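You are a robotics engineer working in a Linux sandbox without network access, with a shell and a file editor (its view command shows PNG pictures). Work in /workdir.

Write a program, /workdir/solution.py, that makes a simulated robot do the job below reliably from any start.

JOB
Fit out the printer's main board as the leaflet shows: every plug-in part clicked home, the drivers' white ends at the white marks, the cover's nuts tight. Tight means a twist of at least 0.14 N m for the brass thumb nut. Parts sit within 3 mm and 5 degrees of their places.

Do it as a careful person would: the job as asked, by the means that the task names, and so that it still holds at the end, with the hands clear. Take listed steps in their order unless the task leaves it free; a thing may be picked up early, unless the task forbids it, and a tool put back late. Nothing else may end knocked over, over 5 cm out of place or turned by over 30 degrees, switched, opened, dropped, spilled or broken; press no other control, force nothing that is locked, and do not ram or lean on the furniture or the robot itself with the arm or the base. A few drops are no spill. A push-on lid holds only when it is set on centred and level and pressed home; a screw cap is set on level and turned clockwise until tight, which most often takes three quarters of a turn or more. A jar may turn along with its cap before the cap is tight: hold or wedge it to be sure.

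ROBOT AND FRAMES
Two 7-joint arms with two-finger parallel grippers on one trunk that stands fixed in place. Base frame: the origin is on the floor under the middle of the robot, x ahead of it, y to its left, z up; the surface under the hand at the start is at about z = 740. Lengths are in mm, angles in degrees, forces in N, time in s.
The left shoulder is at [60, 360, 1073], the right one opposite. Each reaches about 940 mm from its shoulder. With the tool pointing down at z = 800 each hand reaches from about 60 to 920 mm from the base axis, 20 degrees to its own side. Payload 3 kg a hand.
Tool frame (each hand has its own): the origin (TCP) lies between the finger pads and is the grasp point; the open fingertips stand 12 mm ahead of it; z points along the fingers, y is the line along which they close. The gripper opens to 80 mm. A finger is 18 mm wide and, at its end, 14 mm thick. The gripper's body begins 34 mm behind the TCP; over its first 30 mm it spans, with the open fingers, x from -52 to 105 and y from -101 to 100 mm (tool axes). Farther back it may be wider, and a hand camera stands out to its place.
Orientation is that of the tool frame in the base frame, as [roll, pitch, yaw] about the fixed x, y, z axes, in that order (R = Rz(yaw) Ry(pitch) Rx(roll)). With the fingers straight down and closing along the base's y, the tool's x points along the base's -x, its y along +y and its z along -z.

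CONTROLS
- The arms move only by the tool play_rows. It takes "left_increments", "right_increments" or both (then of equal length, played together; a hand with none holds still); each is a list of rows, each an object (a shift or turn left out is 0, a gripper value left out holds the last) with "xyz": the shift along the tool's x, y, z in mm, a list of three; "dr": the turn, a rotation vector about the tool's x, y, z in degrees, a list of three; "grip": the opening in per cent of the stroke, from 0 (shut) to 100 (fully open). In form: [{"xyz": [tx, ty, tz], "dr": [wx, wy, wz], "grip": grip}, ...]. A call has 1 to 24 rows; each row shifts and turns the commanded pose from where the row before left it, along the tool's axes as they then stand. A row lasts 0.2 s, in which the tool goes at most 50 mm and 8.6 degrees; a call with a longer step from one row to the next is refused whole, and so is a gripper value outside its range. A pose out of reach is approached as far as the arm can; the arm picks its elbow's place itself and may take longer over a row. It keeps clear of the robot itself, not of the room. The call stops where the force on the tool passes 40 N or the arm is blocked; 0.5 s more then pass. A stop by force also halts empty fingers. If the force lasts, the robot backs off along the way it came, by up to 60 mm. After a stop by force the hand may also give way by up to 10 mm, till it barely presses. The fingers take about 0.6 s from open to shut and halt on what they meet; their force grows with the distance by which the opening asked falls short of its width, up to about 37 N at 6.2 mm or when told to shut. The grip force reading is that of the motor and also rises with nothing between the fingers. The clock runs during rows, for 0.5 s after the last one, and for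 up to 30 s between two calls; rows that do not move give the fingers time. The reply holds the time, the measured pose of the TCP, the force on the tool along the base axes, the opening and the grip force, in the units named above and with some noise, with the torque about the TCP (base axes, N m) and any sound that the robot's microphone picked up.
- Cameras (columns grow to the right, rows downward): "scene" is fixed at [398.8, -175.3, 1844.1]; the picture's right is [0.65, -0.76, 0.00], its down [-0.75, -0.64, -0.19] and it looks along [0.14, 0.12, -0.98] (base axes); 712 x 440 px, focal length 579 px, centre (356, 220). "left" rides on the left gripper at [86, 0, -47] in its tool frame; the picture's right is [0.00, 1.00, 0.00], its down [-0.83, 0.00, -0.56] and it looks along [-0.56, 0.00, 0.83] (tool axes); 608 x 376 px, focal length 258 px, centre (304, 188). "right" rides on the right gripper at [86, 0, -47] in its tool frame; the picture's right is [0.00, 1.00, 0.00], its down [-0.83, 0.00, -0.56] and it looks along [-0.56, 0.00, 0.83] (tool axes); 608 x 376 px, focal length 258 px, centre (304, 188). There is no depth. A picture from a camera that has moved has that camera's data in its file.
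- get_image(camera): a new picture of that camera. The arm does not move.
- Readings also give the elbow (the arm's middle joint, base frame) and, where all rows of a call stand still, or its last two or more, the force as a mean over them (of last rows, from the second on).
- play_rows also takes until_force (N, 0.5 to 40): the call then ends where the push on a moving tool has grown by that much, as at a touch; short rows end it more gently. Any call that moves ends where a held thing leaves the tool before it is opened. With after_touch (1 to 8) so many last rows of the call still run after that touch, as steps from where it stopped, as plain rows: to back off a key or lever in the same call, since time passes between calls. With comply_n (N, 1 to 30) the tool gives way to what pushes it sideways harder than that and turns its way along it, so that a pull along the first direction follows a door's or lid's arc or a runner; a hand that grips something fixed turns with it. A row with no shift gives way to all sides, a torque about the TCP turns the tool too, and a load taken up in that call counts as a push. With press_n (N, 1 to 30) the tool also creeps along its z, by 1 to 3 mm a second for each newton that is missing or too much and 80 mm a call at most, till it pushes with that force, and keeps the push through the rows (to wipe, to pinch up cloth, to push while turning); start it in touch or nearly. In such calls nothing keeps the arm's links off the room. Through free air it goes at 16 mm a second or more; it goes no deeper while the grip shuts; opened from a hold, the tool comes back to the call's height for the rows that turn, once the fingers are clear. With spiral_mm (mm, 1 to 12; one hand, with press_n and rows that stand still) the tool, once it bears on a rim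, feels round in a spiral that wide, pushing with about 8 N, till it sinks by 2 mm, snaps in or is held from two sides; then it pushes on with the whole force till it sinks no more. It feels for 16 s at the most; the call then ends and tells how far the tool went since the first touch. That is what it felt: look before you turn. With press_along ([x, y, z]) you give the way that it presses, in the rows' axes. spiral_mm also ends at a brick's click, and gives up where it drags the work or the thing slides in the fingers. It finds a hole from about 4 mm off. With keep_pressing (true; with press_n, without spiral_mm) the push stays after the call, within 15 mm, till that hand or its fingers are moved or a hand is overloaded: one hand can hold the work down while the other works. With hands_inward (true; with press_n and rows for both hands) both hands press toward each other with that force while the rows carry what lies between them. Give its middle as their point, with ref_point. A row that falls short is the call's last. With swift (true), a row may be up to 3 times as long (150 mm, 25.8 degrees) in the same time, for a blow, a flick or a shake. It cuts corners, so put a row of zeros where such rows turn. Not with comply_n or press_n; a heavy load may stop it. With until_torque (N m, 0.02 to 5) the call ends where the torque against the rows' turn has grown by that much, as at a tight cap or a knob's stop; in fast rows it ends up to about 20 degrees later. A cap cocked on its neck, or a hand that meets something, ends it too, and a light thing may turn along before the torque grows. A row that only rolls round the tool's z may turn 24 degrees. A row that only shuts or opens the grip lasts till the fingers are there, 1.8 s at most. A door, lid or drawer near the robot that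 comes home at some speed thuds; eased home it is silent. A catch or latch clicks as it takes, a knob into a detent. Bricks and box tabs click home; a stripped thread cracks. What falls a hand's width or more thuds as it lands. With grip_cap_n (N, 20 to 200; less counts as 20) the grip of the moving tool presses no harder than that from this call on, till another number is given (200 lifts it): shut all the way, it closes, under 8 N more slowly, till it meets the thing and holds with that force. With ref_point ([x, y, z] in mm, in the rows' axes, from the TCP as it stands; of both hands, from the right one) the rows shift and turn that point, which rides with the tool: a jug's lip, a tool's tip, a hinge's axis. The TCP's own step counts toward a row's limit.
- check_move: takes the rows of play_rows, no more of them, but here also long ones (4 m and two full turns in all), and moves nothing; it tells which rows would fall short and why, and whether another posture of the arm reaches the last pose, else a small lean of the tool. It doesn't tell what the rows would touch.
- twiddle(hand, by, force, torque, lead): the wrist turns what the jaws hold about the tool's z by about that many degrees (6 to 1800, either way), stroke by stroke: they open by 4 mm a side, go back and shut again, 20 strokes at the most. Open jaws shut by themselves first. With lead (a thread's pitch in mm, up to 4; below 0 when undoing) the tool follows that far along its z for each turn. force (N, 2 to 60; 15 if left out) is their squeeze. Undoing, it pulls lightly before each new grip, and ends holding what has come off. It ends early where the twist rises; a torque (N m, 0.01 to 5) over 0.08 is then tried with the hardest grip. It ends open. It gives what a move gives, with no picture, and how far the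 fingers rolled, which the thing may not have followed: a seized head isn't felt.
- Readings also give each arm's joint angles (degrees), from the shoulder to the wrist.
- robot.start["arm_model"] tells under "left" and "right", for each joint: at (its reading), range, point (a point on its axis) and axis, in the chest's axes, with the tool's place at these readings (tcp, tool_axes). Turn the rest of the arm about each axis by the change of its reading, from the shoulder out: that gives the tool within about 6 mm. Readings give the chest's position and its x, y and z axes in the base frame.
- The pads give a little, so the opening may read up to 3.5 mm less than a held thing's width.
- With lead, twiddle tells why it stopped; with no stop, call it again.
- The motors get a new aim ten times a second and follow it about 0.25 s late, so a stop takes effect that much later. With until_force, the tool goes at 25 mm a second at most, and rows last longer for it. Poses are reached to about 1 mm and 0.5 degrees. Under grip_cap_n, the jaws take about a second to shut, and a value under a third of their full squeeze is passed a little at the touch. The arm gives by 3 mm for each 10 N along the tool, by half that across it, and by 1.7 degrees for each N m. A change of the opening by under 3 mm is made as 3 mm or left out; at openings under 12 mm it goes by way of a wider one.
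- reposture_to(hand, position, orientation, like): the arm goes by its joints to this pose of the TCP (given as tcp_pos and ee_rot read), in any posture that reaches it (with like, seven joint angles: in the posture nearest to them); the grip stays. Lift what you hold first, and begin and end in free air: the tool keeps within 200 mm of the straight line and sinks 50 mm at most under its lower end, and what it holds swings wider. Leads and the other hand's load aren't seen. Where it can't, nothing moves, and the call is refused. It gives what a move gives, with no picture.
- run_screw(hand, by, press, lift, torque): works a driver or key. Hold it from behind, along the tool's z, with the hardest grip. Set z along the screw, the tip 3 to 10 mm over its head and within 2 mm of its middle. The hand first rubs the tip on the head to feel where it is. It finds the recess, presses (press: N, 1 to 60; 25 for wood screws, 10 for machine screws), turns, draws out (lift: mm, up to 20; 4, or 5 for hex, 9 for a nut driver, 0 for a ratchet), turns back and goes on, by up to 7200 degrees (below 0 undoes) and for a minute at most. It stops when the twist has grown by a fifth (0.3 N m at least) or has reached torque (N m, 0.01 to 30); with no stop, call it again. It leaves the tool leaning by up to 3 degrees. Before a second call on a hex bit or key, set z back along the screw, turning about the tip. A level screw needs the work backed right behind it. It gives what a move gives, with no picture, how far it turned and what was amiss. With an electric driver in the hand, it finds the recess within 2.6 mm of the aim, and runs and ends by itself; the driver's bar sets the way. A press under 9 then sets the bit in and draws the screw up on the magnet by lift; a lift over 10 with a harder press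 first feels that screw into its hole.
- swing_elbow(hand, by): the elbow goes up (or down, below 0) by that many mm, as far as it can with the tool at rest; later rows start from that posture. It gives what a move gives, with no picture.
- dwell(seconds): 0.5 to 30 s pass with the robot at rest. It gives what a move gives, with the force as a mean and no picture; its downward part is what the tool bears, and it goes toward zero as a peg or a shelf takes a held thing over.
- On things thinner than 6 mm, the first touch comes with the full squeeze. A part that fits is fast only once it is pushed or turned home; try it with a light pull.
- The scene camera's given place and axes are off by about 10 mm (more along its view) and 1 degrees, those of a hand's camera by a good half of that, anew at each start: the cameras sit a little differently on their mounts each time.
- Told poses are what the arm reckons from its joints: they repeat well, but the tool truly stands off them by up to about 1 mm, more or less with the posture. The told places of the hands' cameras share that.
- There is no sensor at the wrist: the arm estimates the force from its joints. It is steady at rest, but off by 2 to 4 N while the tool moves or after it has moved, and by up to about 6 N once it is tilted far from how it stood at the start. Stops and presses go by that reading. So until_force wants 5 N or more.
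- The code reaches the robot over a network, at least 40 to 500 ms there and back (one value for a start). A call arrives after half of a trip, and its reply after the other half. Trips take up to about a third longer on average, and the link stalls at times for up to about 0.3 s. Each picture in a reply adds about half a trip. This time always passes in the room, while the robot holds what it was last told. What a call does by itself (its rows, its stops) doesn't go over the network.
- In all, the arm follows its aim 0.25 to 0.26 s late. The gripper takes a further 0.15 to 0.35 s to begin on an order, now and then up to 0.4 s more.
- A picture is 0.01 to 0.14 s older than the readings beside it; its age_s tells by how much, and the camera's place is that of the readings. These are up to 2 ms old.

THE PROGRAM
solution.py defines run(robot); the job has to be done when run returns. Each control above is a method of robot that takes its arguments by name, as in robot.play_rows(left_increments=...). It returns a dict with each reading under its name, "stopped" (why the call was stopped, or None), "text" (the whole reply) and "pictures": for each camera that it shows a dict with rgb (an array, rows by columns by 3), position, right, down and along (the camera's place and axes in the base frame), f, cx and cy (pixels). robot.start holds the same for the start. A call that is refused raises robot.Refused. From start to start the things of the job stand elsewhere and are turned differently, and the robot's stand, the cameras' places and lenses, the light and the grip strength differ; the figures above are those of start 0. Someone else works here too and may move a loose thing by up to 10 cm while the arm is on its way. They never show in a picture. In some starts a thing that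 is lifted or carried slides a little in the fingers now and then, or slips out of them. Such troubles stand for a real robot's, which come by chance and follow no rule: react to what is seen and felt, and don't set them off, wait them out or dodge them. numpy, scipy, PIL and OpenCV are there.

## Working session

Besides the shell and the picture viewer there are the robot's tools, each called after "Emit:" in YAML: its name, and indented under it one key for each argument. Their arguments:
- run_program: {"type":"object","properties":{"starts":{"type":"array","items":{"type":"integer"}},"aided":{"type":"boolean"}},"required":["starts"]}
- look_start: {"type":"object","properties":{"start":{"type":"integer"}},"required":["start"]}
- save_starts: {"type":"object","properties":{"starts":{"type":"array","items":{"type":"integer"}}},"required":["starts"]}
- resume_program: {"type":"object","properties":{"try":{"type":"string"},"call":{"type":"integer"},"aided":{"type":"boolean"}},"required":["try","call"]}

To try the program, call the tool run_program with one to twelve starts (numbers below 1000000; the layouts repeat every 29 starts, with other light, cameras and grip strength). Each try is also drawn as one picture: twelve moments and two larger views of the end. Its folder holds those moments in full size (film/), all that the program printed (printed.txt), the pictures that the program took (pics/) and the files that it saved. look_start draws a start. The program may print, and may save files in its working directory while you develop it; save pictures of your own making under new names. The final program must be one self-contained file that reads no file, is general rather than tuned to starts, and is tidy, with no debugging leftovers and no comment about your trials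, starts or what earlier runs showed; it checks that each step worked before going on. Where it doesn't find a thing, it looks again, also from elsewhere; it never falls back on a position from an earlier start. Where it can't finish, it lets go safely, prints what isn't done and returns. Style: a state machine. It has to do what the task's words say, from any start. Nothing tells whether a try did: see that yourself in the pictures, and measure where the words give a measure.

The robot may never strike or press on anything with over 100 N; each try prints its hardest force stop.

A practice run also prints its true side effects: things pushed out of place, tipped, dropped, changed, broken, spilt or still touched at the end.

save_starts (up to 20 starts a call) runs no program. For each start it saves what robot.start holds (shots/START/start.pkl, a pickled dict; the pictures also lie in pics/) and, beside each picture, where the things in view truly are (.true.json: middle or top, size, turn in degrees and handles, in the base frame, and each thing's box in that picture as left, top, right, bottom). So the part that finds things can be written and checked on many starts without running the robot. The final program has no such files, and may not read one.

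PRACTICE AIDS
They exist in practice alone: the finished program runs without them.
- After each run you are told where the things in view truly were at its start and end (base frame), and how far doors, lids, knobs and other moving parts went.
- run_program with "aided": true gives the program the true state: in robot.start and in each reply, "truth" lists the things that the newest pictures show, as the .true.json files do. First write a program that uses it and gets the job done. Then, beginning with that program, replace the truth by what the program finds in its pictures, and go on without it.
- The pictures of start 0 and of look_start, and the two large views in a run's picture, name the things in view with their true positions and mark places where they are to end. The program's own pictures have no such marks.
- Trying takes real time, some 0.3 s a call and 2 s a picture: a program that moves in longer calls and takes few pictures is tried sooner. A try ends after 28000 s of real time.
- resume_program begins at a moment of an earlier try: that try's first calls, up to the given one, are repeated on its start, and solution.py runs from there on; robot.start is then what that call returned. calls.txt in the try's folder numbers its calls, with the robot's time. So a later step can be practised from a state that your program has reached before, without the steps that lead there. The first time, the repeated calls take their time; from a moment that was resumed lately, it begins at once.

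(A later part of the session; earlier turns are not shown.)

```bash
cd /workdir && ls && cat dev/build.sh && wc -l src/*.py && cat src/d_plan.py
```

```text
cases
dev
pics
runs
shots
solution.py
src
src_023
start0
tmp
#!/bin/bash
# build.sh [dev [extra]]
cd /workdir
cat src/*.py > solution.py
if [ "$1" = dev ]; then cat dev/logwrap.py dev/devrun.py $2 >> solution.py; fi
python -m pyflakes solution.py 2>/dev/null || python -c "import ast;ast.parse(open('solution.py').read())"
    92 src/a_base.py
   380 src/b1_vision.py
   115 src/b2_models.py
   366 src/b3_scene.py
   161 src/b4_world.py
   190 src/c_arm.py
   360 src/d_plan.py
   454 src/e_job.py
  2118 total


# ---------------------------------------------------------------------------------------------
# Planning: where the hand has room, and how a part gets to its seat
# ---------------------------------------------------------------------------------------------

FINGERTIP, PAD_END = 12.3, 10.4
DRAG_LENGTH, POOR_GRASP = 28.0, 14.0
LEAST_ROOM = 1.0
CLEAR_HEIGHT, WRIST_HEIGHT = 95.0, 150.0
# The wrist is a round bar along its hinge. It has to clear a box round the board's posts and cover.
WRIST_SPAN, WRIST_RADIUS, POSTS_BOX = 80.0, 64.0, (57.0, 82.0, 64.0)
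RELEASE = 7.0
SIDE_GAPS = (6.0, 4.0, 2.5, 1.6)
# What is tried to find room: the hand's turns aside for a look, its pitches and its shifts along the pads for a grasp.
SWINGS = (0, -60, 60, -30, 30, -90, 90)
PITCHES = (0, 14, -14, 27, -27, 40, -40)
SLIDES = (0, 2, -2, 4, -4, 6, -6, 8, -8, 11, -11, 15, -15)
# Boxes round a finger (y from its pad) and round the rest of the hand (y from its middle), low and high corner.
FINGER_BOXES = np.array([[(-9.2, 0, -5), (9.2, 14.3, FINGERTIP)], [(-10, 0, -14), (10, 21, -5)],
                         [(-11, 4, -34), (11, 27, -14)]])
BODY_BOXES = np.array([[(-23, 0, -103), (23, 105, -32)], [(-55, 0, -83), (0, 20, -40)], [(0, 0, -95), (111, 20, -42)],
                       [(-55, 0, -160), (55, 105, -100)], [(-70, 0, -270), (70, 70, -150)]], float)

# A grasp: the tool's pose, the opening on the way there, the width of the part and its pose in the tool's frame.
Grasp = namedtuple("Grasp", "arm tool opening width held")
# A stroke: the tool's pose with the shut fingers on top of a part, and the shift that draws the part along.
Stroke = namedtuple("Stroke", "arm tool pull")
# A plan: a grasp that takes a part to its seat, to the other hand or to a free spot; or a stroke that drags it.
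Plan = namedtuple("Plan", "part grasp way cost")
Way = enum.Enum("Way", "TO_SEAT TO_OTHER_HAND ASIDE DRAGGED")


def cheapest(plans):
    return min(filter(None, plans), key=lambda plan: plan.cost, default=None)


def hand_boxes(opening, width):
    """The boxes of a hand whose fingers close from an opening to a width."""
    return np.concatenate([FINGER_BOXES + [(0, width / 2, 0), (0, opening / 2, 0)], BODY_BOXES])


def room(tool, boxes, points, rises=(0, 7, 16, 30, 50)):
    """The least distance from points to the hand, at a pose and straight above it."""
    least = 20.0
    for rise in rises:
        local = apply(inverse(shift(z=rise) @ tool), points)
        local[:, 1] = abs(local[:, 1])
        for low, high in boxes:
            near = local[((local > low - least) & (local < high + least)).all(1)]
            if len(near):
                least = min(least, np.linalg.norm(np.maximum(np.maximum(low - near, near - high), 0), axis=1).min())
        if least < LEAST_ROOM:
            break
    return least


def lowest(tool, boxes):
    """The height of the lowest corner of boxes that ride with the tool."""
    return tool[2, 3] + (boxes * tool[2, :3]).min(1).sum(1).min()


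def pinched_area(kind, held, width):
    """The area of a pad that meets a part, or zero if the pads would pass over much of its width."""
    points = apply(held, kind.shape.points)
    points = points[(abs(points[:, 0]) < 9.0) & (points[:, 2] < PAD_END)]
    if len(points) < 3 or np.ptp(points[:, 1]) < 0.6 * width:
        return 0.0
    return cv2.contourArea(cv2.convexHull(points[:, ::2].astype(np.float32)))


def taker_hold(kind, held):
    """The pose, in a part's frame, of the hand that takes it by its top from one that holds it by its foot."""
    turns = [shift(z=kind.split + FINGERTIP + 1.0) @ turn(x=180) @ turn(z=angle) for angle in range(0, 360, 90)]
    spin = turn(z=heading(held[1, :2]) - 90.0) if not kind.period else np.eye(4)
    return min((spin @ option for option in turns), key=lambda option: option[:3, 1] @ held[1, :3])


def ready_to_fit(kind, held):
    """Whether a part that is held in a given way can go to its seat like that."""
    square = kind is COVER or not kind.period or abs(held[1, 1]) > 0.9
    grip = apply(held, (0, 0, kind.hold))
    return square and held[2, 2] < -0.99 and (abs(grip[::2]) < ((2.5, 3.0) if kind is NUT else (4.5, 6.5))).all()


class Planner:
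    def __init__(self, world, arms):
        self.world, self.arms = world, arms
        self.misses = []        # the tool poses of grasps that failed

    def other(self, arm):
        return next(other for other in self.arms if other is not arm)

    def has_missed(self, tool):
        return any((abs(tool - miss) < (0.15, 0.15, 0.15, 2.5)).all() for miss in self.misses)

    def leeway(self, arm, tool):
        """How far a low pose and the way up from it lie within reach, with the wrist above all on the table."""
        wrist, hinge, _, _ = arm.posture(tool)
        bar = apply(inverse(self.world.board), wrist + np.outer((-WRIST_SPAN, 0, WRIST_SPAN), hinge))
        space = min(np.linalg.norm(np.maximum(abs(bar) - POSTS_BOX, 0), axis=1).min() - WRIST_RADIUS,
                    wrist[2] - self.world.table - WRIST_HEIGHT)
        return min(arm.slack(tool), arm.slack(shift(z=70) @ tool), 3 * space)

    def route(self, arm, goal, load):
        """Poses that lead to a goal over all that is on the table, clear of the leaflet and within reach."""
        boxes = hand_boxes(STROKE, 0)
        if load:
            corners = apply(load.place, load.kind.shape.corners)
            boxes = np.concatenate([boxes, [(corners.min(0), corners.max(0))]])
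        start, end = (shift(z=max(0.0, self.world.table + CLEAR_HEIGHT - lowest(tool, boxes))) @ tool
                      for tool in (arm.aim, goal))
        leaflet = apply(self.world.leaflet, LEAFLET.points)

        def margin(tool):
            return min(arm.slack(tool) + 15.0, room(tool, boxes, leaflet, (0,)), 15.0)

        def drawn_in(tool, radius):
            inward = (arm.shoulder - tool[:3, 3]) * (1, 1, 0)
            return shift(*unit(inward) * max(0.0, np.linalg.norm(inward) - radius)) @ tool

        routes, enough = [], min(margin(start), margin(end)) - 0.5
        for radius in (1000, 760, 700, 640, 580, 520, 460):
            way = [start, drawn_in(start, radius), drawn_in(end, radius), end]
            tools = itertools.chain(*(arm.stations(one, other, 30.0) for one, other in zip(way, way[1:])))
            routes.append((min(map(margin, tools)), way + [goal]))
            if routes[-1][0] >= enough:
                break
        return max(routes, key=lambda route: route[0])[1]

    def viewpoints(self, arm, part, attempt=0):
        """Two poses side by side that show a part well to a hand's camera, from a new side at each attempt; or None."""
        world, best = self.world, (np.inf, None)
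        foot = np.r_[part.centre[:2], world.table]
        points, boxes = world.obstacles(foot, []), hand_boxes(STROKE, 0)
        corners = apply(inverse(world.board) @ part.place, part.kind.rough.corners[::2]) + UP
        height = 150 if part.kind is COVER else 108 + world.floor_at(foot) - world.table
        best_swing, best_beyond = SWINGS[attempt % len(SWINGS)], -45 if part.kind is COVER else 30
        for swing, pitch, beyond in itertools.product(SWINGS, (0, -20), (30, -5, -45, -90)):
            yaw = heading(foot - arm.shoulder) + swing
            tools = [hand_pose(apply(hand_pose(foot, yaw), (-beyond, side, -height)), yaw, pitch) for side in (-55, 55)]
            cost = abs(swing - best_swing) / 90 - pitch / 20 + abs(beyond - best_beyond) / 100
            if cost < best[0] and min(arm.slack(tool) for tool in tools) > 0:
                eyes = [(inverse(world.board) @ tool @ arm.mount)[:3, 3] for tool in tools]
                cost += 3 * sum(1 - world.assembly.open_to(corners, eye).mean() for eye in eyes)
                if cost < best[0] and min(room(tool, boxes, points, (0,)) for tool in tools) > 8:
                    best = (cost, tools)
        return best[1] and sorted(best[1], key=lambda tool: apart(tool[:3, 3], arm.aim[:3, 3]))

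    def fitting(self, arm, kind, held, seats):
        """A seat for a part that is held in a given way and the part's pose on the board, or None."""
        turns = [turn(z=angle) for angle in range(0, 360, kind.period or 15)]
        options = []
        for seat, spin in itertools.product(seats, turns):
            tool = arm.board @ seat.place @ spin @ inverse(held)
            slack = self.leeway(arm, tool)
            over_board = -unit(seat.place[:2, 3]) @ (inverse(arm.board) @ tool)[:2, 0] * (not kind.period)
            if slack > 0:
                cost = -min(slack, 90) / 60 - over_board - arm.outward * seat.place[1, 3] / 200
                options.append((cost, seat, spin, tool))
        width = kind.size[:2] @ abs(held[1, :2]) if kind.period else kind.size[1]
        points = self.world.obstacles(arm.board[:3, 3], [])
        for _, seat, spin, tool in sorted(options, key=lambda option: option[0]):
            if room(tool, hand_boxes(width + RELEASE, width), points, (0, 15)) > LEAST_ROOM:
                return seat, seat.place @ spin
        return None

    def pressing(self, seat, working):
        """An arm, best the working one, and its tool pose with the shut fingers on top of a fitted part."""
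        touch = seat.place @ shift(z=seat.kind.size[2] + FINGERTIP)
        options = [(arm, squared(arm.board @ touch @ turn(z=angle) @ turn(y=180)))
                   for arm in self.arms for angle in (0, 180)]
        return max(options, key=lambda option: min(self.leeway(*option), 40.0 if option[0] is working else 20.0))

    def grasp(self, arm, part, stance, tool, width, points):
        """The grasp at a tool pose, opened as far as there is room, with that room; or None."""
        if self.leeway(arm, tool) < 0 or lowest(tool, BODY_BOXES) < self.world.table:
            return None
        if self.has_missed(tool) or room(tool, BODY_BOXES, apply(stance, part.kind.rough.points), (0,)) < LEAST_ROOM:
            return None
        for side in SIDE_GAPS:
            space = room(tool, hand_boxes(width + 2 * side, width), points)
            if space > max(LEAST_ROOM, 0.6 * side):
                return Grasp(arm, tool, width + 2 * side, width, inverse(tool) @ stance), min(space, side)
        return None

    @staticmethod
    def top_grasps(part):
        """The stances, tool poses and widths that hold a standing part: as for fitting or, inverted, by its foot."""
        kind = part.kind
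        hold = shift(z=kind.hold) @ turn(y=180) if part.upright else shift(z=kind.split - 1.0 - FINGERTIP)
        angles = (0, 90) if kind is COVER else (0, 180) if kind is DRIVER else (0,)
        for stance, angle in itertools.product(part.stances(), angles):
            yield stance, squared(stance @ turn(z=angle) @ hold), kind.size[0 if angle % 180 else 1]

    @staticmethod
    def side_grasps(part):
        """The stances, tool poses and widths that hold a lying part by its foot, with the camera on that side."""
        for stance in part.stances():
            point = apply(stance, (0, 0, part.kind.split - 10.0))
            height = max(part.bottom + 0.6, part.centre[2] - 6.0) + FINGERTIP
            tool = hand_pose((*point[:2], height), heading(stance[:3, 2]))
            yield stance, tool, part.kind.size @ abs(tool[:3, 1] @ stance[:3, :3])

    def onward(self, part, seats, arms):
        """The best plan that takes a part on without first moving it to a free spot, or None.

        A hand that can't reach the seat takes a part over only to stand it up, which a fuse won't do.
        """
        level, lean = part.levelled()
        if lean > 3.0 or part.kind is not seats[0].kind:
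            return None
        points, plans = self.world.obstacles(part.centre, [part]), []
        options = list(self.side_grasps(level) if abs(level.place[2, 2]) < 0.5 else self.top_grasps(level))
        for arm in arms:
            fitter, way = (arm, Way.TO_SEAT) if part.upright else (self.other(arm), Way.TO_OTHER_HAND)
            known = {}
            for stance, tool, width in sorted(options, key=lambda option: -min(arm.slack(option[1]), 90)):
                grasp, space = self.grasp(arm, part, stance, tool, width, points) or (None, 0)
                if not grasp:
                    continue
                held = grasp.held if part.upright else inverse(taker_hold(part.kind, grasp.held))
                key = tuple(np.round(held[1, :3]))
                if key not in known:
                    known[key] = self.fitting(fitter, part.kind, held, seats)
                if known[key] or not part.upright and part.kind not in FUSES:
                    cost = 6 - space + apart(arm.shoulder, part.centre) / 300 + 3 * (not known[key])
                    plans.append(Plan(part, grasp, way, cost))
                    if space >= 6:
                        break
        return cheapest(plans)

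    def closings(self, part):
        """The yaws along which the fingers may close on a part, with their costs."""
        costs = {}
        for askew, stance, axis, sign in itertools.product((0, 22, -22), part.stances(), range(3), (1, -1)):
            if abs(stance[2, axis]) < 0.6:
                yaw = (heading(sign * stance[:3, axis]) - 90 + askew) % 360
                costs.setdefault(yaw // 15, (yaw, abs(askew) / 3 + 4 * abs(stance[2, axis])))
        along_rows = [(heading(self.world.board[:3, 0]) + angle, 8.0) for angle in range(0, 360, 90)]
        return list(costs.values()) + along_rows * bool(self.world.over_board(part.centre))

    def any_grasps(self, part, points, arms):
        """Every way of picking a part up with its cost, the plainest first."""
        kind, middle = part.kind, apply(part.place, (0, 0, part.kind.size[2] / 2))
        low = part.bottom + (max(kind.hold - 15.0, 2.0) if part.upright else 0.6)
        heights = {max(low, part.centre[2] - 7.0): 0.0, max(low, part.centre[2] - 4.0) + 1.5: 2.0}
        if kind.period:
            heights[max(low, part.centre[2]) + 2.5] = 5.0
        near = points[np.linalg.norm(points - middle, axis=1) < 55]
        options = [(cost + abs(pitch) / 15 + abs(slide) / 4 + heights[height], yaw, pitch, slide, height)
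                   for yaw, cost in self.closings(part) for pitch in PITCHES for slide in SLIDES for height in heights]
        for cost, yaw, pitch, slide, height in sorted(options):
            length, width, _ = np.ptp(apply(turn(z=-yaw) @ part.place, kind.solid), axis=0)
            if abs(slide) > length / 2 + 2:
                continue
            tool = hand_pose(apply(hand_pose(middle, yaw), (slide, 0, 0)), yaw, pitch) @ shift(z=-5.0)
            tool = shift(z=height - lowest(tool, FINGER_BOXES[:1])) @ tool
            if room(tool, hand_boxes(width + 2 * SIDE_GAPS[-1], width)[:2], near, (0,)) < LEAST_ROOM:
                continue
            area = pinched_area(kind, inverse(tool) @ part.place, width)
            for arm in arms if area > 8.0 else ():
                grasp, space = self.grasp(arm, part, part.place, tool, width, points) or (None, 0)
                if grasp:
                    yield grasp, cost + 6 - space + 30 / area + apart(arm.shoulder, middle) / 300

    def strokes(self, part, arms):
        """The strokes that draw a part away from what it lies against, the one that frees it most first."""
        points = self.world.obstacles(part.centre, [part])
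        solid = apply(part.place, part.kind.rough.points)
        walls = KDTree(points[points[:, 2] > part.bottom + 1.0])
        pulls = []
        for angle in range(0, 360, 15):
            pull = DRAG_LENGTH * turn(z=angle)[:3, 0]
            gaps = [min(walls.query(solid + share * pull)[0].min(), 20.0) for share in np.linspace(0, 1, 9)]
            if min(gaps[1:]) > np.clip(0.9 * gaps[0], 1.0, 1.8) and gaps[-1] > gaps[0] + 3.0:
                pulls.append((gaps[-1] + gaps[2], angle, pull))
        offsets = sorted(itertools.product((0, -4, 4, -7, 7), (0, -5, 5, -9, 9, -12, 12)), key=np.linalg.norm)
        for _, angle, pull in sorted(pulls, key=lambda option: -option[0]):
            for offset, yaw in itertools.product(offsets, range(0, 360, 45)):
                tool = hand_pose((*part.centre[:2], part.top + FINGERTIP), angle + yaw) @ shift(*offset)
                way = [shift(*share * pull) @ tool for share in (0.0, 0.3, 0.6, 1.0)]
                if not self.has_missed(tool) and all(room(stop, hand_boxes(0, 0), points) > LEAST_ROOM for stop in way):
                    yield from (Stroke(arm, tool, pull) for arm in arms
                                if min(self.leeway(arm, stop) for stop in way[::3]) > 0)

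    def aside(self, part, arms):
        """The best plan that moves a part into the open, or None. It is dragged if grasps are poor or have failed."""
        grasps = itertools.islice(self.any_grasps(part, self.world.obstacles(part.centre, [part]), arms), 12)
        plan = cheapest(Plan(part, grasp, Way.ASIDE, cost) for grasp, cost in grasps)
        misses = sum(apart(miss[:3, 3], part.centre) < 25 for miss in self.misses)
        if not plan or part.top < part.bottom + 18.0 and (plan.cost > POOR_GRASP or misses % 3 == 2):
            stroke = next(self.strokes(part, arms), None)
            if stroke:
                return Plan(part, stroke, Way.DRAGGED, POOR_GRASP + apart(stroke.arm.shoulder, part.centre) / 300)
        return plan

    def can_be_picked(self, part, points):
        return next(self.any_grasps(part, points, self.arms), None) is not None

    def in_the_way(self, parts):
        """The loose parts that keep the hand from one of the given ones."""
        return [other for part in parts for other in self.world.parts
                if other is not part and apart(other.centre, part.centre) < 130
                and self.can_be_picked(part, self.world.obstacles(part.centre, [part, other]))]

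    def shut_in_by(self, seat):
        """The loose parts that the hand could not get at once a seat is filled."""
        fitted = apply(self.world.board @ seat.place, seat.kind.rough.points)
        return [part for part in self.world.parts
                if part.kind is not seat.kind and apart(part.centre, fitted.mean(0)) < 220
                and not self.can_be_picked(part, np.r_[self.world.obstacles(part.centre, [part]), fitted])]

    def choose(self, seats, seen, arm, insist):
        """The next move towards filling some seats, or None.

        Among equals, a part that an arm has just seen comes first; if insisted on, it does so with any grasp.
        """
        def onward(part, arms):
            return self.onward(part, seats, arms)

        def choices():
            yield self.world.strays(), onward
            yield self.world.strays(), self.aside
            yield self.shut_in_by(seats[0]) if seats[0].kind is COVER else [], self.aside
            yield self.world.loose(seats[0].kind), onward
            yield self.world.loose(seats[0].kind), self.aside
            yield self.in_the_way(self.world.loose(seats[0].kind)), self.aside

        for parts, planning in choices():
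            plan = seen in parts and (planning(seen, [arm]) or insist and self.aside(seen, [arm]))
            plan = plan or cheapest(planning(part, self.arms) for part in parts)
            if plan:
                return plan
        return None

    def spot(self, arm, load, seats):
        """The tool pose that sets a held part down in the open, best such that it can go on from there; or None."""
        world, fallback = self.world, None
        pitch = min(range(-40, 46), key=lambda pitch: abs(pitch) / 50
                    + Part(load.kind, hand_pose((0, 0, 0), 0, pitch) @ load.place).levelled()[1])
        boxes = hand_boxes(arm.gap + 12, arm.gap)
        need = 150 if load.kind is COVER else 50
        sites = itertools.product(world.board[0, 3] - np.arange(130, 330, 35),
                                  world.board[1, 3] + np.arange(-350, 400, 50))
        for site in sorted(sites, key=lambda site: apart(site, (480, 0)))[:70]:
            points = world.obstacles(np.array(site), [])
            if site[0] < 330 or np.linalg.norm(points[:, :2] - site, axis=1).min(initial=np.inf) < need:
                continue
            for yaw in sorted(range(0, 360, 20), key=lambda yaw: abs(wrap(yaw - yaw_of(arm.aim)))):
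                tool = hand_pose((*site, 0), yaw, pitch)
                low = min(Part(load.kind, tool @ load.place).bottom, lowest(tool, boxes) - 0.3)
                tool = shift(z=world.table + 0.3 - low) @ tool
                if self.leeway(arm, tool) < 10 or room(tool, boxes, points) < 5:
                    continue
                fallback = tool if fallback is None else fallback
                part = Part(load.kind, tool @ load.place).on_floor(world.table)
                if not seats or load.kind is not seats[0].kind or self.onward(part, seats, self.arms):
                    return tool
        return fallback
```

```bash
cd /workdir && cat src/e_job.py
```

```text
# ---------------------------------------------------------------------------------------------
# The job
# ---------------------------------------------------------------------------------------------

State = enum.Enum("State", """CALIBRATE SURVEY CHOOSE LOOK DRAG PICK HAND_OVER SET_DOWN AIM INSERT SCREW
                              CHECK PRESS_HOME SEARCH RECOVER FINISH END""")

# Sets of overview pictures: the camera's shift ahead and outward, its height and the hand's yaw outward.
OVERVIEWS = [(0, 0, 1060, 0), (40, -110, 990, -30), (-30, 70, 1010, 20), (-60, -150, 960, -70)]
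# Pictures of the board for calibration: the hand's yaw outward, its pitch and the camera's distance.
BOARD_VIEWS = [(45, 0, 190), (0, 0, 190), (0, 30, 200), (-45, 30, 190), (-45, -15, 170), (-70, 0, 150), (-90, 15, 170),
               (-90, -15, 170), (-135, 0, 190), (-165, 0, 190)]
MEETING = (470.0, 0.0, 900.0)
ABOVE = 45.0
PLUG_FORCE, LIGHT_FORCE = 25.0, 10.0
LIGHT_SQUEEZE, HARD_SQUEEZE = 15.0, 60.0
# A nut is run down till it is snug. The final torques are tried in turn, as a weak grip slips before the higher ones.
SNUG_TORQUE, FINAL_TORQUES = 0.1, (0.25, 0.25, 0.2, 0.18, 0.16, 0.15)
MOST_TRIES, MOST_SURVEYS, MOST_PUSHES = 30, 5, 2


class Job:
    """The state machine. One arm works at a time; each state's method returns the next state."""

    def __init__(self, robot):
        self.robot = robot
        readings = dict(robot.start)
        self.arms = [Arm(robot, side, readings) for side in ("left", "right")]
        self.arm = self.arms[1]
        self.world = self.planner = None
        self.part, self.views, self.plan = None, [], None    # the part in question, its close pictures, its plan
        self.load = None                                     # the held part, in the tool's frame
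        self.seat, self.place = None, None                   # where it is going, and its pose there on the board
        self.doubted = False                                 # whether the last pick was broken off over a picture
        self.tight = False                                   # whether the last nut took its torque
        self.to_press = []                                   # filled sockets whose part may stand high or askew
        self.pushes = 0                                      # how often the held part has failed to go in
        self.tries, self.surveys, self.looks = 0, 0, []      # since a part was last fitted

    def run(self):
        state = State.CALIBRATE
        while state is not State.END:
            try:
                state = getattr(self, state.name.lower())()
            except (self.robot.Refused, ValueError, cv2.error) as fault:
                print(f"{state.name} was broken off: {fault}")
                state = State.END if state is State.FINISH else State.RECOVER
        for step in filter(None, self.world.steps if self.world else STEPS):
            print(f"Not done: {len(step)} x {step[0].kind.name}")

    # ----- Helpers

    @property
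    def seats(self):
        """The empty seats of the leaflet's current step."""
        return next(filter(None, self.world.steps), [])

    @property
    def holding(self):
        return self.arm.gap > 2.5 and not self.arm.said("left the tool")

    def follow_route(self, goal, opening):
        way = self.planner.route(self.arm, goal, self.load) if self.planner else [goal]
        return self.arm.move(*way, opening=opening)

    def travel(self, goal, opening=None):
        """Takes the working hand to a pose and tells whether it got there. An ill-placed arm is straightened."""
        if self.arm.wound_up and not self.load and apart(self.arm.aim[:3, 3], goal[:3, 3]) > 150:
            self.park()
        arrived = self.follow_route(goal, opening)
        if self.arm.cramped and not self.arm.reply["stopped"]:
            self.park()
            arrived = self.follow_route(goal, opening)
        return arrived

    def park(self):
        if self.follow_route(self.arm.from_shoulder(UPRIGHT_AT), None if self.load else STROKE) or self.arm.cramped:
            self.arm.straighten()

    def use(self, arm):
        """Parks the working arm if another is to work, and goes by that arm's reckoning of the board."""
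        if arm is not self.arm:
            self.park()
        self.arm = arm
        if self.world:
            self.world.board = arm.board

    def release(self):
        self.arm.grip(self.arm.gap + RELEASE + 1.0)
        self.arm.rise(ABOVE)
        self.load = None

    def overviews(self):
        """Pictures of the whole table from both hands, from other places than the last time."""
        ahead, outward, height, yaw = OVERVIEWS[self.surveys % len(OVERVIEWS)]
        self.surveys += 1
        views = []
        for arm in self.arms:
            self.use(arm)
            for x, y in ((430, 360), (630, 360), (630, 90), (430, 90)):
                sight = hand_pose((0, 0, 0), yaw * arm.outward, 18)
                tool = shift(*((x + ahead, (y + outward) * arm.outward, height) - (sight @ arm.mount)[:3, 3])) @ sight
                if arm.slack(tool) > 0:
                    self.travel(tool, STROKE)
                    views.append(arm.look())
        return views

    def board_views(self, board):
        """Close pictures of the board from many sides, with the fingers at two openings."""
        arm, views = self.arm, []
        points = self.planner.world.obstacles(board[:3, 3], [])
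        for yaw, pitch, distance in BOARD_VIEWS:
            tool = arm.viewpoint(apply(board, (-10, 0, 0)), yaw * arm.outward, pitch, distance)
            clear = tool[2, 3] > board[2, 3] + 69 and room(tool, hand_boxes(STROKE, 0), points, (0,)) > 6
            if clear and arm.slack(tool) > 0:
                self.travel(tool, (STROKE, 30.0)[len(views) % 2])
                views.append(arm.look())
        return views

    def looks_at(self, part):
        """How many close looks have been taken where a part is."""
        return sum(apart(point, part.centre) < 25 for point in self.looks)

    def close_views(self, part):
        views = []
        for tool in self.planner.viewpoints(self.arm, part, self.looks_at(part)) or ():
            self.travel(tool, STROKE)
            views.append(self.arm.look())
        self.looks.append(part.centre)
        return views

    def comes_free(self):
        """Lifts what is gripped a little and tells whether it is loose. What has popped out is pressed back."""
        free = self.arm.move(shift(z=12.0) @ self.arm.aim, step=1.0, until_force=25) or not self.holding
        if self.arm.said("pop"):
            self.arm.press(PLUG_FORCE, -self.arm.tool[2, :3])
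            return False
        return free

    def suspect(self, seat):
        """Notes that a part may have fallen into a seat, so that it gets a close look."""
        self.world.parts.append(Part(seat.kind, self.world.board @ seat.place))

    def tool_over_seat(self, height):
        """The tool pose that has the held part at a height over its seat."""
        return squared(self.world.board @ shift(z=height) @ self.place @ inverse(self.load.place))

    def height_over_seat(self):
        return (inverse(self.world.board) @ self.arm.tool @ self.load.place)[2, 3] - self.place[2, 3]

    # ----- States

    def calibrate(self):
        """Finds the board, corrects both cameras and finds everything else."""
        if self.surveys >= MOST_SURVEYS:
            return State.FINISH
        views = self.overviews()
        for arm in self.arms:
            calibrate_on_pads(arm, [view for view in views if view.arm is arm])
        board = find_board(views)
        if board is None:
            return State.CALIBRATE
        self.planner = Planner(World(board, views), self.arms)
        for arm in reversed(self.arms):
            self.use(arm)
            arm.board, fit = calibrate_on_board(arm, self.board_views(board), board)
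            if fit < 0.45:
                return State.CALIBRATE
        self.world = self.planner.world = World(self.arm.board, views)
        self.world.survey(views)
        return State.CHOOSE

    def survey(self):
        if self.surveys >= MOST_SURVEYS:
            return State.FINISH
        self.part, self.planner.misses = None, []
        self.world.survey(self.overviews())
        seat = self.seats[self.surveys % len(self.seats)]
        if len(self.world.loose(seat.kind)) < len(self.seats):
            self.suspect(seat)
        return State.CHOOSE

    def choose(self):
        """Decides on the next part and its way. It is picked only right after a close look by the same hand."""
        if self.to_press and not self.world.strays():
            return State.PRESS_HOME
        self.tries += 1
        if not self.seats or self.tries > MOST_TRIES:
            return State.FINISH
        kind = self.seats[0].kind
        known = self.world.loose(kind)
        if len(known) < len(self.seats) and not self.surveys:
            return State.SURVEY
        self.plan = self.planner.choose(self.seats, self.part, self.arm, self.part and self.looks_at(self.part) > 2)
        if self.plan and self.plan.part is self.part and self.plan.grasp.arm is self.arm:
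            return State.DRAG if self.plan.way is Way.DRAGGED else State.PICK
        if self.plan:
            self.part = self.plan.part
            self.use(self.plan.grasp.arm)
            return State.LOOK
        alike = [part for part in self.world.parts if part.kind.colour == kind.colour and not part.fit]
        if not alike:
            return State.SURVEY
        self.part = min(alike, key=lambda part: (part.kind is not kind, part.share))
        self.use(min(self.arms, key=lambda arm: apart(arm.shoulder, self.part.centre)))
        return State.LOOK

    def look(self):
        """Takes two close pictures of a part and its surroundings."""
        world, expected = self.world, self.part
        if not self.planner.viewpoints(self.arm, expected):
            self.use(self.planner.other(self.arm))
        self.part, self.views = None, self.close_views(expected)
        if not self.views:
            return State.SURVEY
        world.take_in(self.views, expected.centre)
        self.part = world.find_again(expected, self.views)
        return State.CHOOSE

    def drag(self):
        """Sets the shut fingertips on a part and draws it into the open."""
        arm, touch, pull = self.plan.grasp
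        if self.travel(shift(z=ABOVE) @ touch, 0.0) and arm.reach(shift(z=6.0) @ touch):
            arm.lower(8.0, 6)
            arm.press(LIGHT_FORCE, UP)
            arm.move(shift(*pull) @ arm.aim, step=2.0, press_n=LIGHT_FORCE)
        arm.rise(ABOVE)
        self.planner.misses.append(touch)
        self.part = self.part.moved(shift(*pull / 2))
        return State.LOOK

    def pick(self):
        """Makes sure from just above that the part is still there, grips it and lifts it."""
        arm, part, grasp = self.arm, self.part, self.plan.grasp
        if not self.travel(shift(z=ABOVE) @ grasp.tool, grasp.opening):
            return State.LOOK
        view, arm.snapped = arm.look(), False
        self.doubted = not self.doubted and share_of(part.kind.shape, part.place, [view]) < 0.15
        if self.doubted:
            return State.LOOK
        seen = settle(part, self.views + [view], self.world)
        change = seen.place @ inverse(part.place)
        tool = shift(*(seen.centre - part.centre)) @ turned(grasp.tool, rotation_vector(change)[2])
        tool = shift(z=max(0.0, self.world.table + 0.5 - lowest(tool, FINGER_BOXES[:1]))) @ tool
        drop = np.clip(seen.top + 4.0 - lowest(tool, FINGER_BOXES[:1]), 5.0, ABOVE)
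        if arm.reach(shift(z=drop) @ tool):
            arm.lower(drop, 10)
        sunk = self.world.seat_under(seen, self.seats)
        if not sunk and self.world.over_board(seen.centre) and any(self.world.steps[:-1]):
            self.to_press += [seat for seat in self.world.plugged_in_near(seen.centre)
                              if not any(seat is other for other in self.to_press)]
        if arm.tool[2, 3] < tool[2, 3] + 2.5:
            anyhow = self.plan.way is Way.ASIDE and not sunk
            shut = arm.grip(0.0, gently=anyhow)
            held = inverse(arm.tool) @ change @ grasp.tool @ grasp.held
            least = max(part.kind.size.min() - 3.5, 2.5 if anyhow else 0.6 * grasp.width)
            if (shut and least < arm.gap < grasp.width + 2.0
                    and (sunk or not self.world.over_board(part.centre) or self.comes_free())):
                self.world.parts.remove(part)
                self.part, self.load, self.pushes = None, gripped(part.kind, held), 0
                if sunk:
                    self.seat, self.place = sunk
                    return State.INSERT
                if self.holding:
                    arm.rise(ABOVE, step=15.0)
                onward = {Way.TO_SEAT: State.AIM, Way.TO_OTHER_HAND: State.HAND_OVER, Way.ASIDE: State.SET_DOWN}
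                return onward[self.plan.way] if self.holding else State.SEARCH
            arm.grip(grasp.opening)
        self.planner.misses.append(grasp.tool)
        arm.rise(ABOVE)
        return State.LOOK

    def hand_over(self):
        """Offers the top of a part to the other hand, which looks at it and takes it."""
        giver, taker, kind = self.arm, self.planner.other(self.arm), self.load.kind
        hold = taker_hold(kind, self.load.place)
        spread_angle = np.degrees(np.arccos(np.clip((self.load.place @ hold)[2, 2], -1, 1)))
        meeting = hand_pose(MEETING + UP * max(0.0, spread_angle - 100.0), -90.0 * giver.outward, -spread_angle / 2)
        arrived = self.travel(meeting)
        if not (arrived and self.holding):
            return State.SET_DOWN if self.holding else State.SEARCH
        offered = Part(kind, taker.board @ inverse(giver.board) @ giver.tool @ self.load.place)
        width, views = giver.gap + 1.0, []
        for backs in ((140.0, 60.0), (25.0,)):
            arrived = arrived and taker.move(*(squared(offered.place @ hold @ shift(z=-back)) for back in backs),
                                             opening=width + 12.0)
            views.append(taker.look())
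            offered = find_offered(offered, views, giver)
        goal = squared(offered.place @ hold)
        taken = False
        if arrived and offered.share > 0.2 and taker.reach(goal @ shift(z=-14.0)):
            taker.move(taker.aim @ shift(z=14.0), until_force=8)
            taken = taker.grip(0.0) and width - 7.0 < taker.gap < width + 3.0
        if taken:
            self.load = gripped(kind, inverse(taker.tool) @ offered.place)
        keeper, leaver = (taker, giver) if taken else (giver, taker)
        leaver.grip(width + 12.0)
        leaver.move(leaver.aim @ shift(z=-25.0), leaver.aim @ shift(z=-140.0), step=30.0)
        self.arm, load, self.load = leaver, self.load, None
        self.use(keeper)
        self.load = load
        return State.SEARCH if not self.holding else State.AIM if taken else State.SET_DOWN

    def set_down(self):
        """Puts the held part down at a free spot. If it touches early at two spots, it has slid in the fingers."""
        arm, load = self.arm, self.load
        for leeway in (8.0, ABOVE, ABOVE):
            spot = self.planner.spot(arm, load, self.seats)
            if spot is None:
                return State.FINISH
            arrived = self.travel(shift(z=ABOVE) @ spot) and self.holding
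            if arrived:
                arm.lower(ABOVE, 7)
            if not self.holding:
                return State.SEARCH
            self.world.parts.append(Part(load.kind, spot @ load.place).on_floor(self.world.table))
            if arrived and arm.tool[2, 3] < spot[2, 3] + leeway:
                self.release()
                return State.CHOOSE
        return State.FINISH

    def aim(self):
        """Brings the held part over its seat, sees how it sits in the hand and lowers it till it touches."""
        arm, kind = self.arm, self.load.kind
        self.tries += 1
        fitting = ready_to_fit(kind, self.load.place) and self.planner.fitting(arm, kind, self.load.place, self.seats)
        if not fitting or self.tries > MOST_TRIES:
            return State.SET_DOWN
        self.seat, self.place = fitting
        self.world.board = arm.board
        arrived = self.travel(self.tool_over_seat(self.seat.entry + 14.0))
        if not (arrived and self.holding):
            return State.SET_DOWN if self.holding else State.SEARCH
        view, arm.snapped = arm.look(), False
        self.load = find_in_hand(self.load, view)
        self.world.board = find_board_again(self.world, view, self.load)
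        if not ready_to_fit(kind, self.load.place):
            return State.SET_DOWN
        if arm.reach(self.tool_over_seat(self.seat.entry + 3.5), until_force=8):
            arm.move(shift(z=-self.seat.entry - 6.0) @ arm.aim, step=3.0, until_force=7)
        if self.holding and self.height_over_seat() > self.seat.entry + 4.0:
            self.suspect(self.seat)
            return State.SET_DOWN
        return State.INSERT if self.holding else State.SEARCH

    def insert(self):
        """Pushes the held part into its socket or on to its post, feeling for it if need be."""
        arm, kind = self.arm, self.load.kind
        force, down = PLUG_FORCE if kind in PLUG_INS else LIGHT_FORCE, -self.load.place[:3, 2]
        caught = False

        def home():
            return caught if kind is NUT else arm.snapped if kind in PLUG_INS else self.height_over_seat() < 4.0

        if kind in PLUG_INS or kind is not NUT and not home():
            arm.press(force, down)
        if self.holding and not home():
            caught = arm.feel(force, down)
        if self.holding and kind in PLUG_INS and home() and arm.reply["stopped"]:
            arm.press(LIGHT_FORCE, down)
        if self.holding and not home() and arm.move(shift(z=30.0) @ arm.tool, until_force=20):
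            self.pushes += 1
            if self.pushes < MOST_PUSHES:
                return State.AIM
            self.suspect(self.seat)
            return State.SET_DOWN
        return State.SEARCH if not self.holding else State.SCREW if kind is NUT else State.CHECK

    def screw(self):
        """Runs a nut down its post with a light grip and tightens it with the hardest."""
        arm, over_post = self.arm, apply(self.world.board @ self.place, (0, 0, NUT.hold + 1.0))

        def twist(angle, squeeze, torque):
            rose = arm.twiddle(angle, squeeze, torque)
            arm.reach(hand_pose(over_post, yaw_of(arm.tool)))
            return rose

        self.load = None
        for _ in range(4):
            if twist(800, LIGHT_SQUEEZE, SNUG_TORQUE):
                break
        self.tight = any(twist(300, HARD_SQUEEZE, torque) for torque in FINAL_TORQUES)
        arm.rise(ABOVE)
        arm.unwind()
        return State.CHECK

    def check(self):
        """Lets go of a fitted part and sees whether it sits in its place, in doubt from further sides."""
        kind, seated = self.seat.kind, self.world.board @ self.place

        def in_place(part):
            return part.share > 0.2 and part.fit > 0.2 and abs(part.place[2, 3] - seated[2, 3]) < 2.5

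        if self.load:
            self.release()
        self.views = [self.arm.look()]
        part = find_fitted(kind, seated, self.views)
        if not in_place(part):
            self.views += self.close_views(part)
            part = find_fitted(kind, seated, self.views)
        self.world.board = self.arm.board
        if in_place(part):
            if kind is NUT and not self.tight:
                print("Not done: a nut is on its post, but not known to be tight")
            if kind in PLUG_INS:
                self.to_press.append(self.seat)
            self.world.add_fitted(self.seat, self.place)
            self.tries, self.surveys, self.looks, self.planner.misses = 0, 0, [], []
            return State.CHOOSE
        self.part = part
        if part.share > 0.4 and part.fit > 0.3:
            self.world.parts.append(part)
            return State.CHOOSE
        return State.LOOK

    def press_home(self):
        """Pushes flat on a plug-in part, which can click in askew or be lifted when one next to it is picked up."""
        arm, touch = self.planner.pressing(self.to_press.pop(), self.arm)
        self.use(arm)
        if self.travel(shift(z=15.0) @ touch, 0.0) and arm.reach(shift(z=8.0) @ touch):
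            arm.lower(10.0, 7)
            arm.press(PLUG_FORCE, UP)
        arm.rise(ABOVE)
        self.part = None
        return State.CHOOSE

    def search(self):
        """Looks for a part that has left the fingers, first where that happened."""
        lost = Part(self.load.kind, self.arm.tool @ self.load.place)
        self.part, self.load, self.surveys = lost.on_floor(self.world.floor_at(lost.centre)), None, 0
        return State.LOOK

    def recover(self):
        """Goes on after a state was broken off."""
        self.tries, self.part = self.tries + 2, None
        for arm in self.arms:
            arm.aim = arm.tool
        if self.tries > MOST_TRIES:
            return State.FINISH
        return State.SET_DOWN if self.load else State.CHOOSE if self.world else State.CALIBRATE

    def finish(self):
        """Puts down what is still held and takes both hands out of the way."""
        if self.load:
            self.arm.move(at_height(self.arm.aim, self.world.table + FINGERTIP), until_force=7)
            self.release()
        self.park()
        return State.END


def run(robot):
    Job(robot).run()
```

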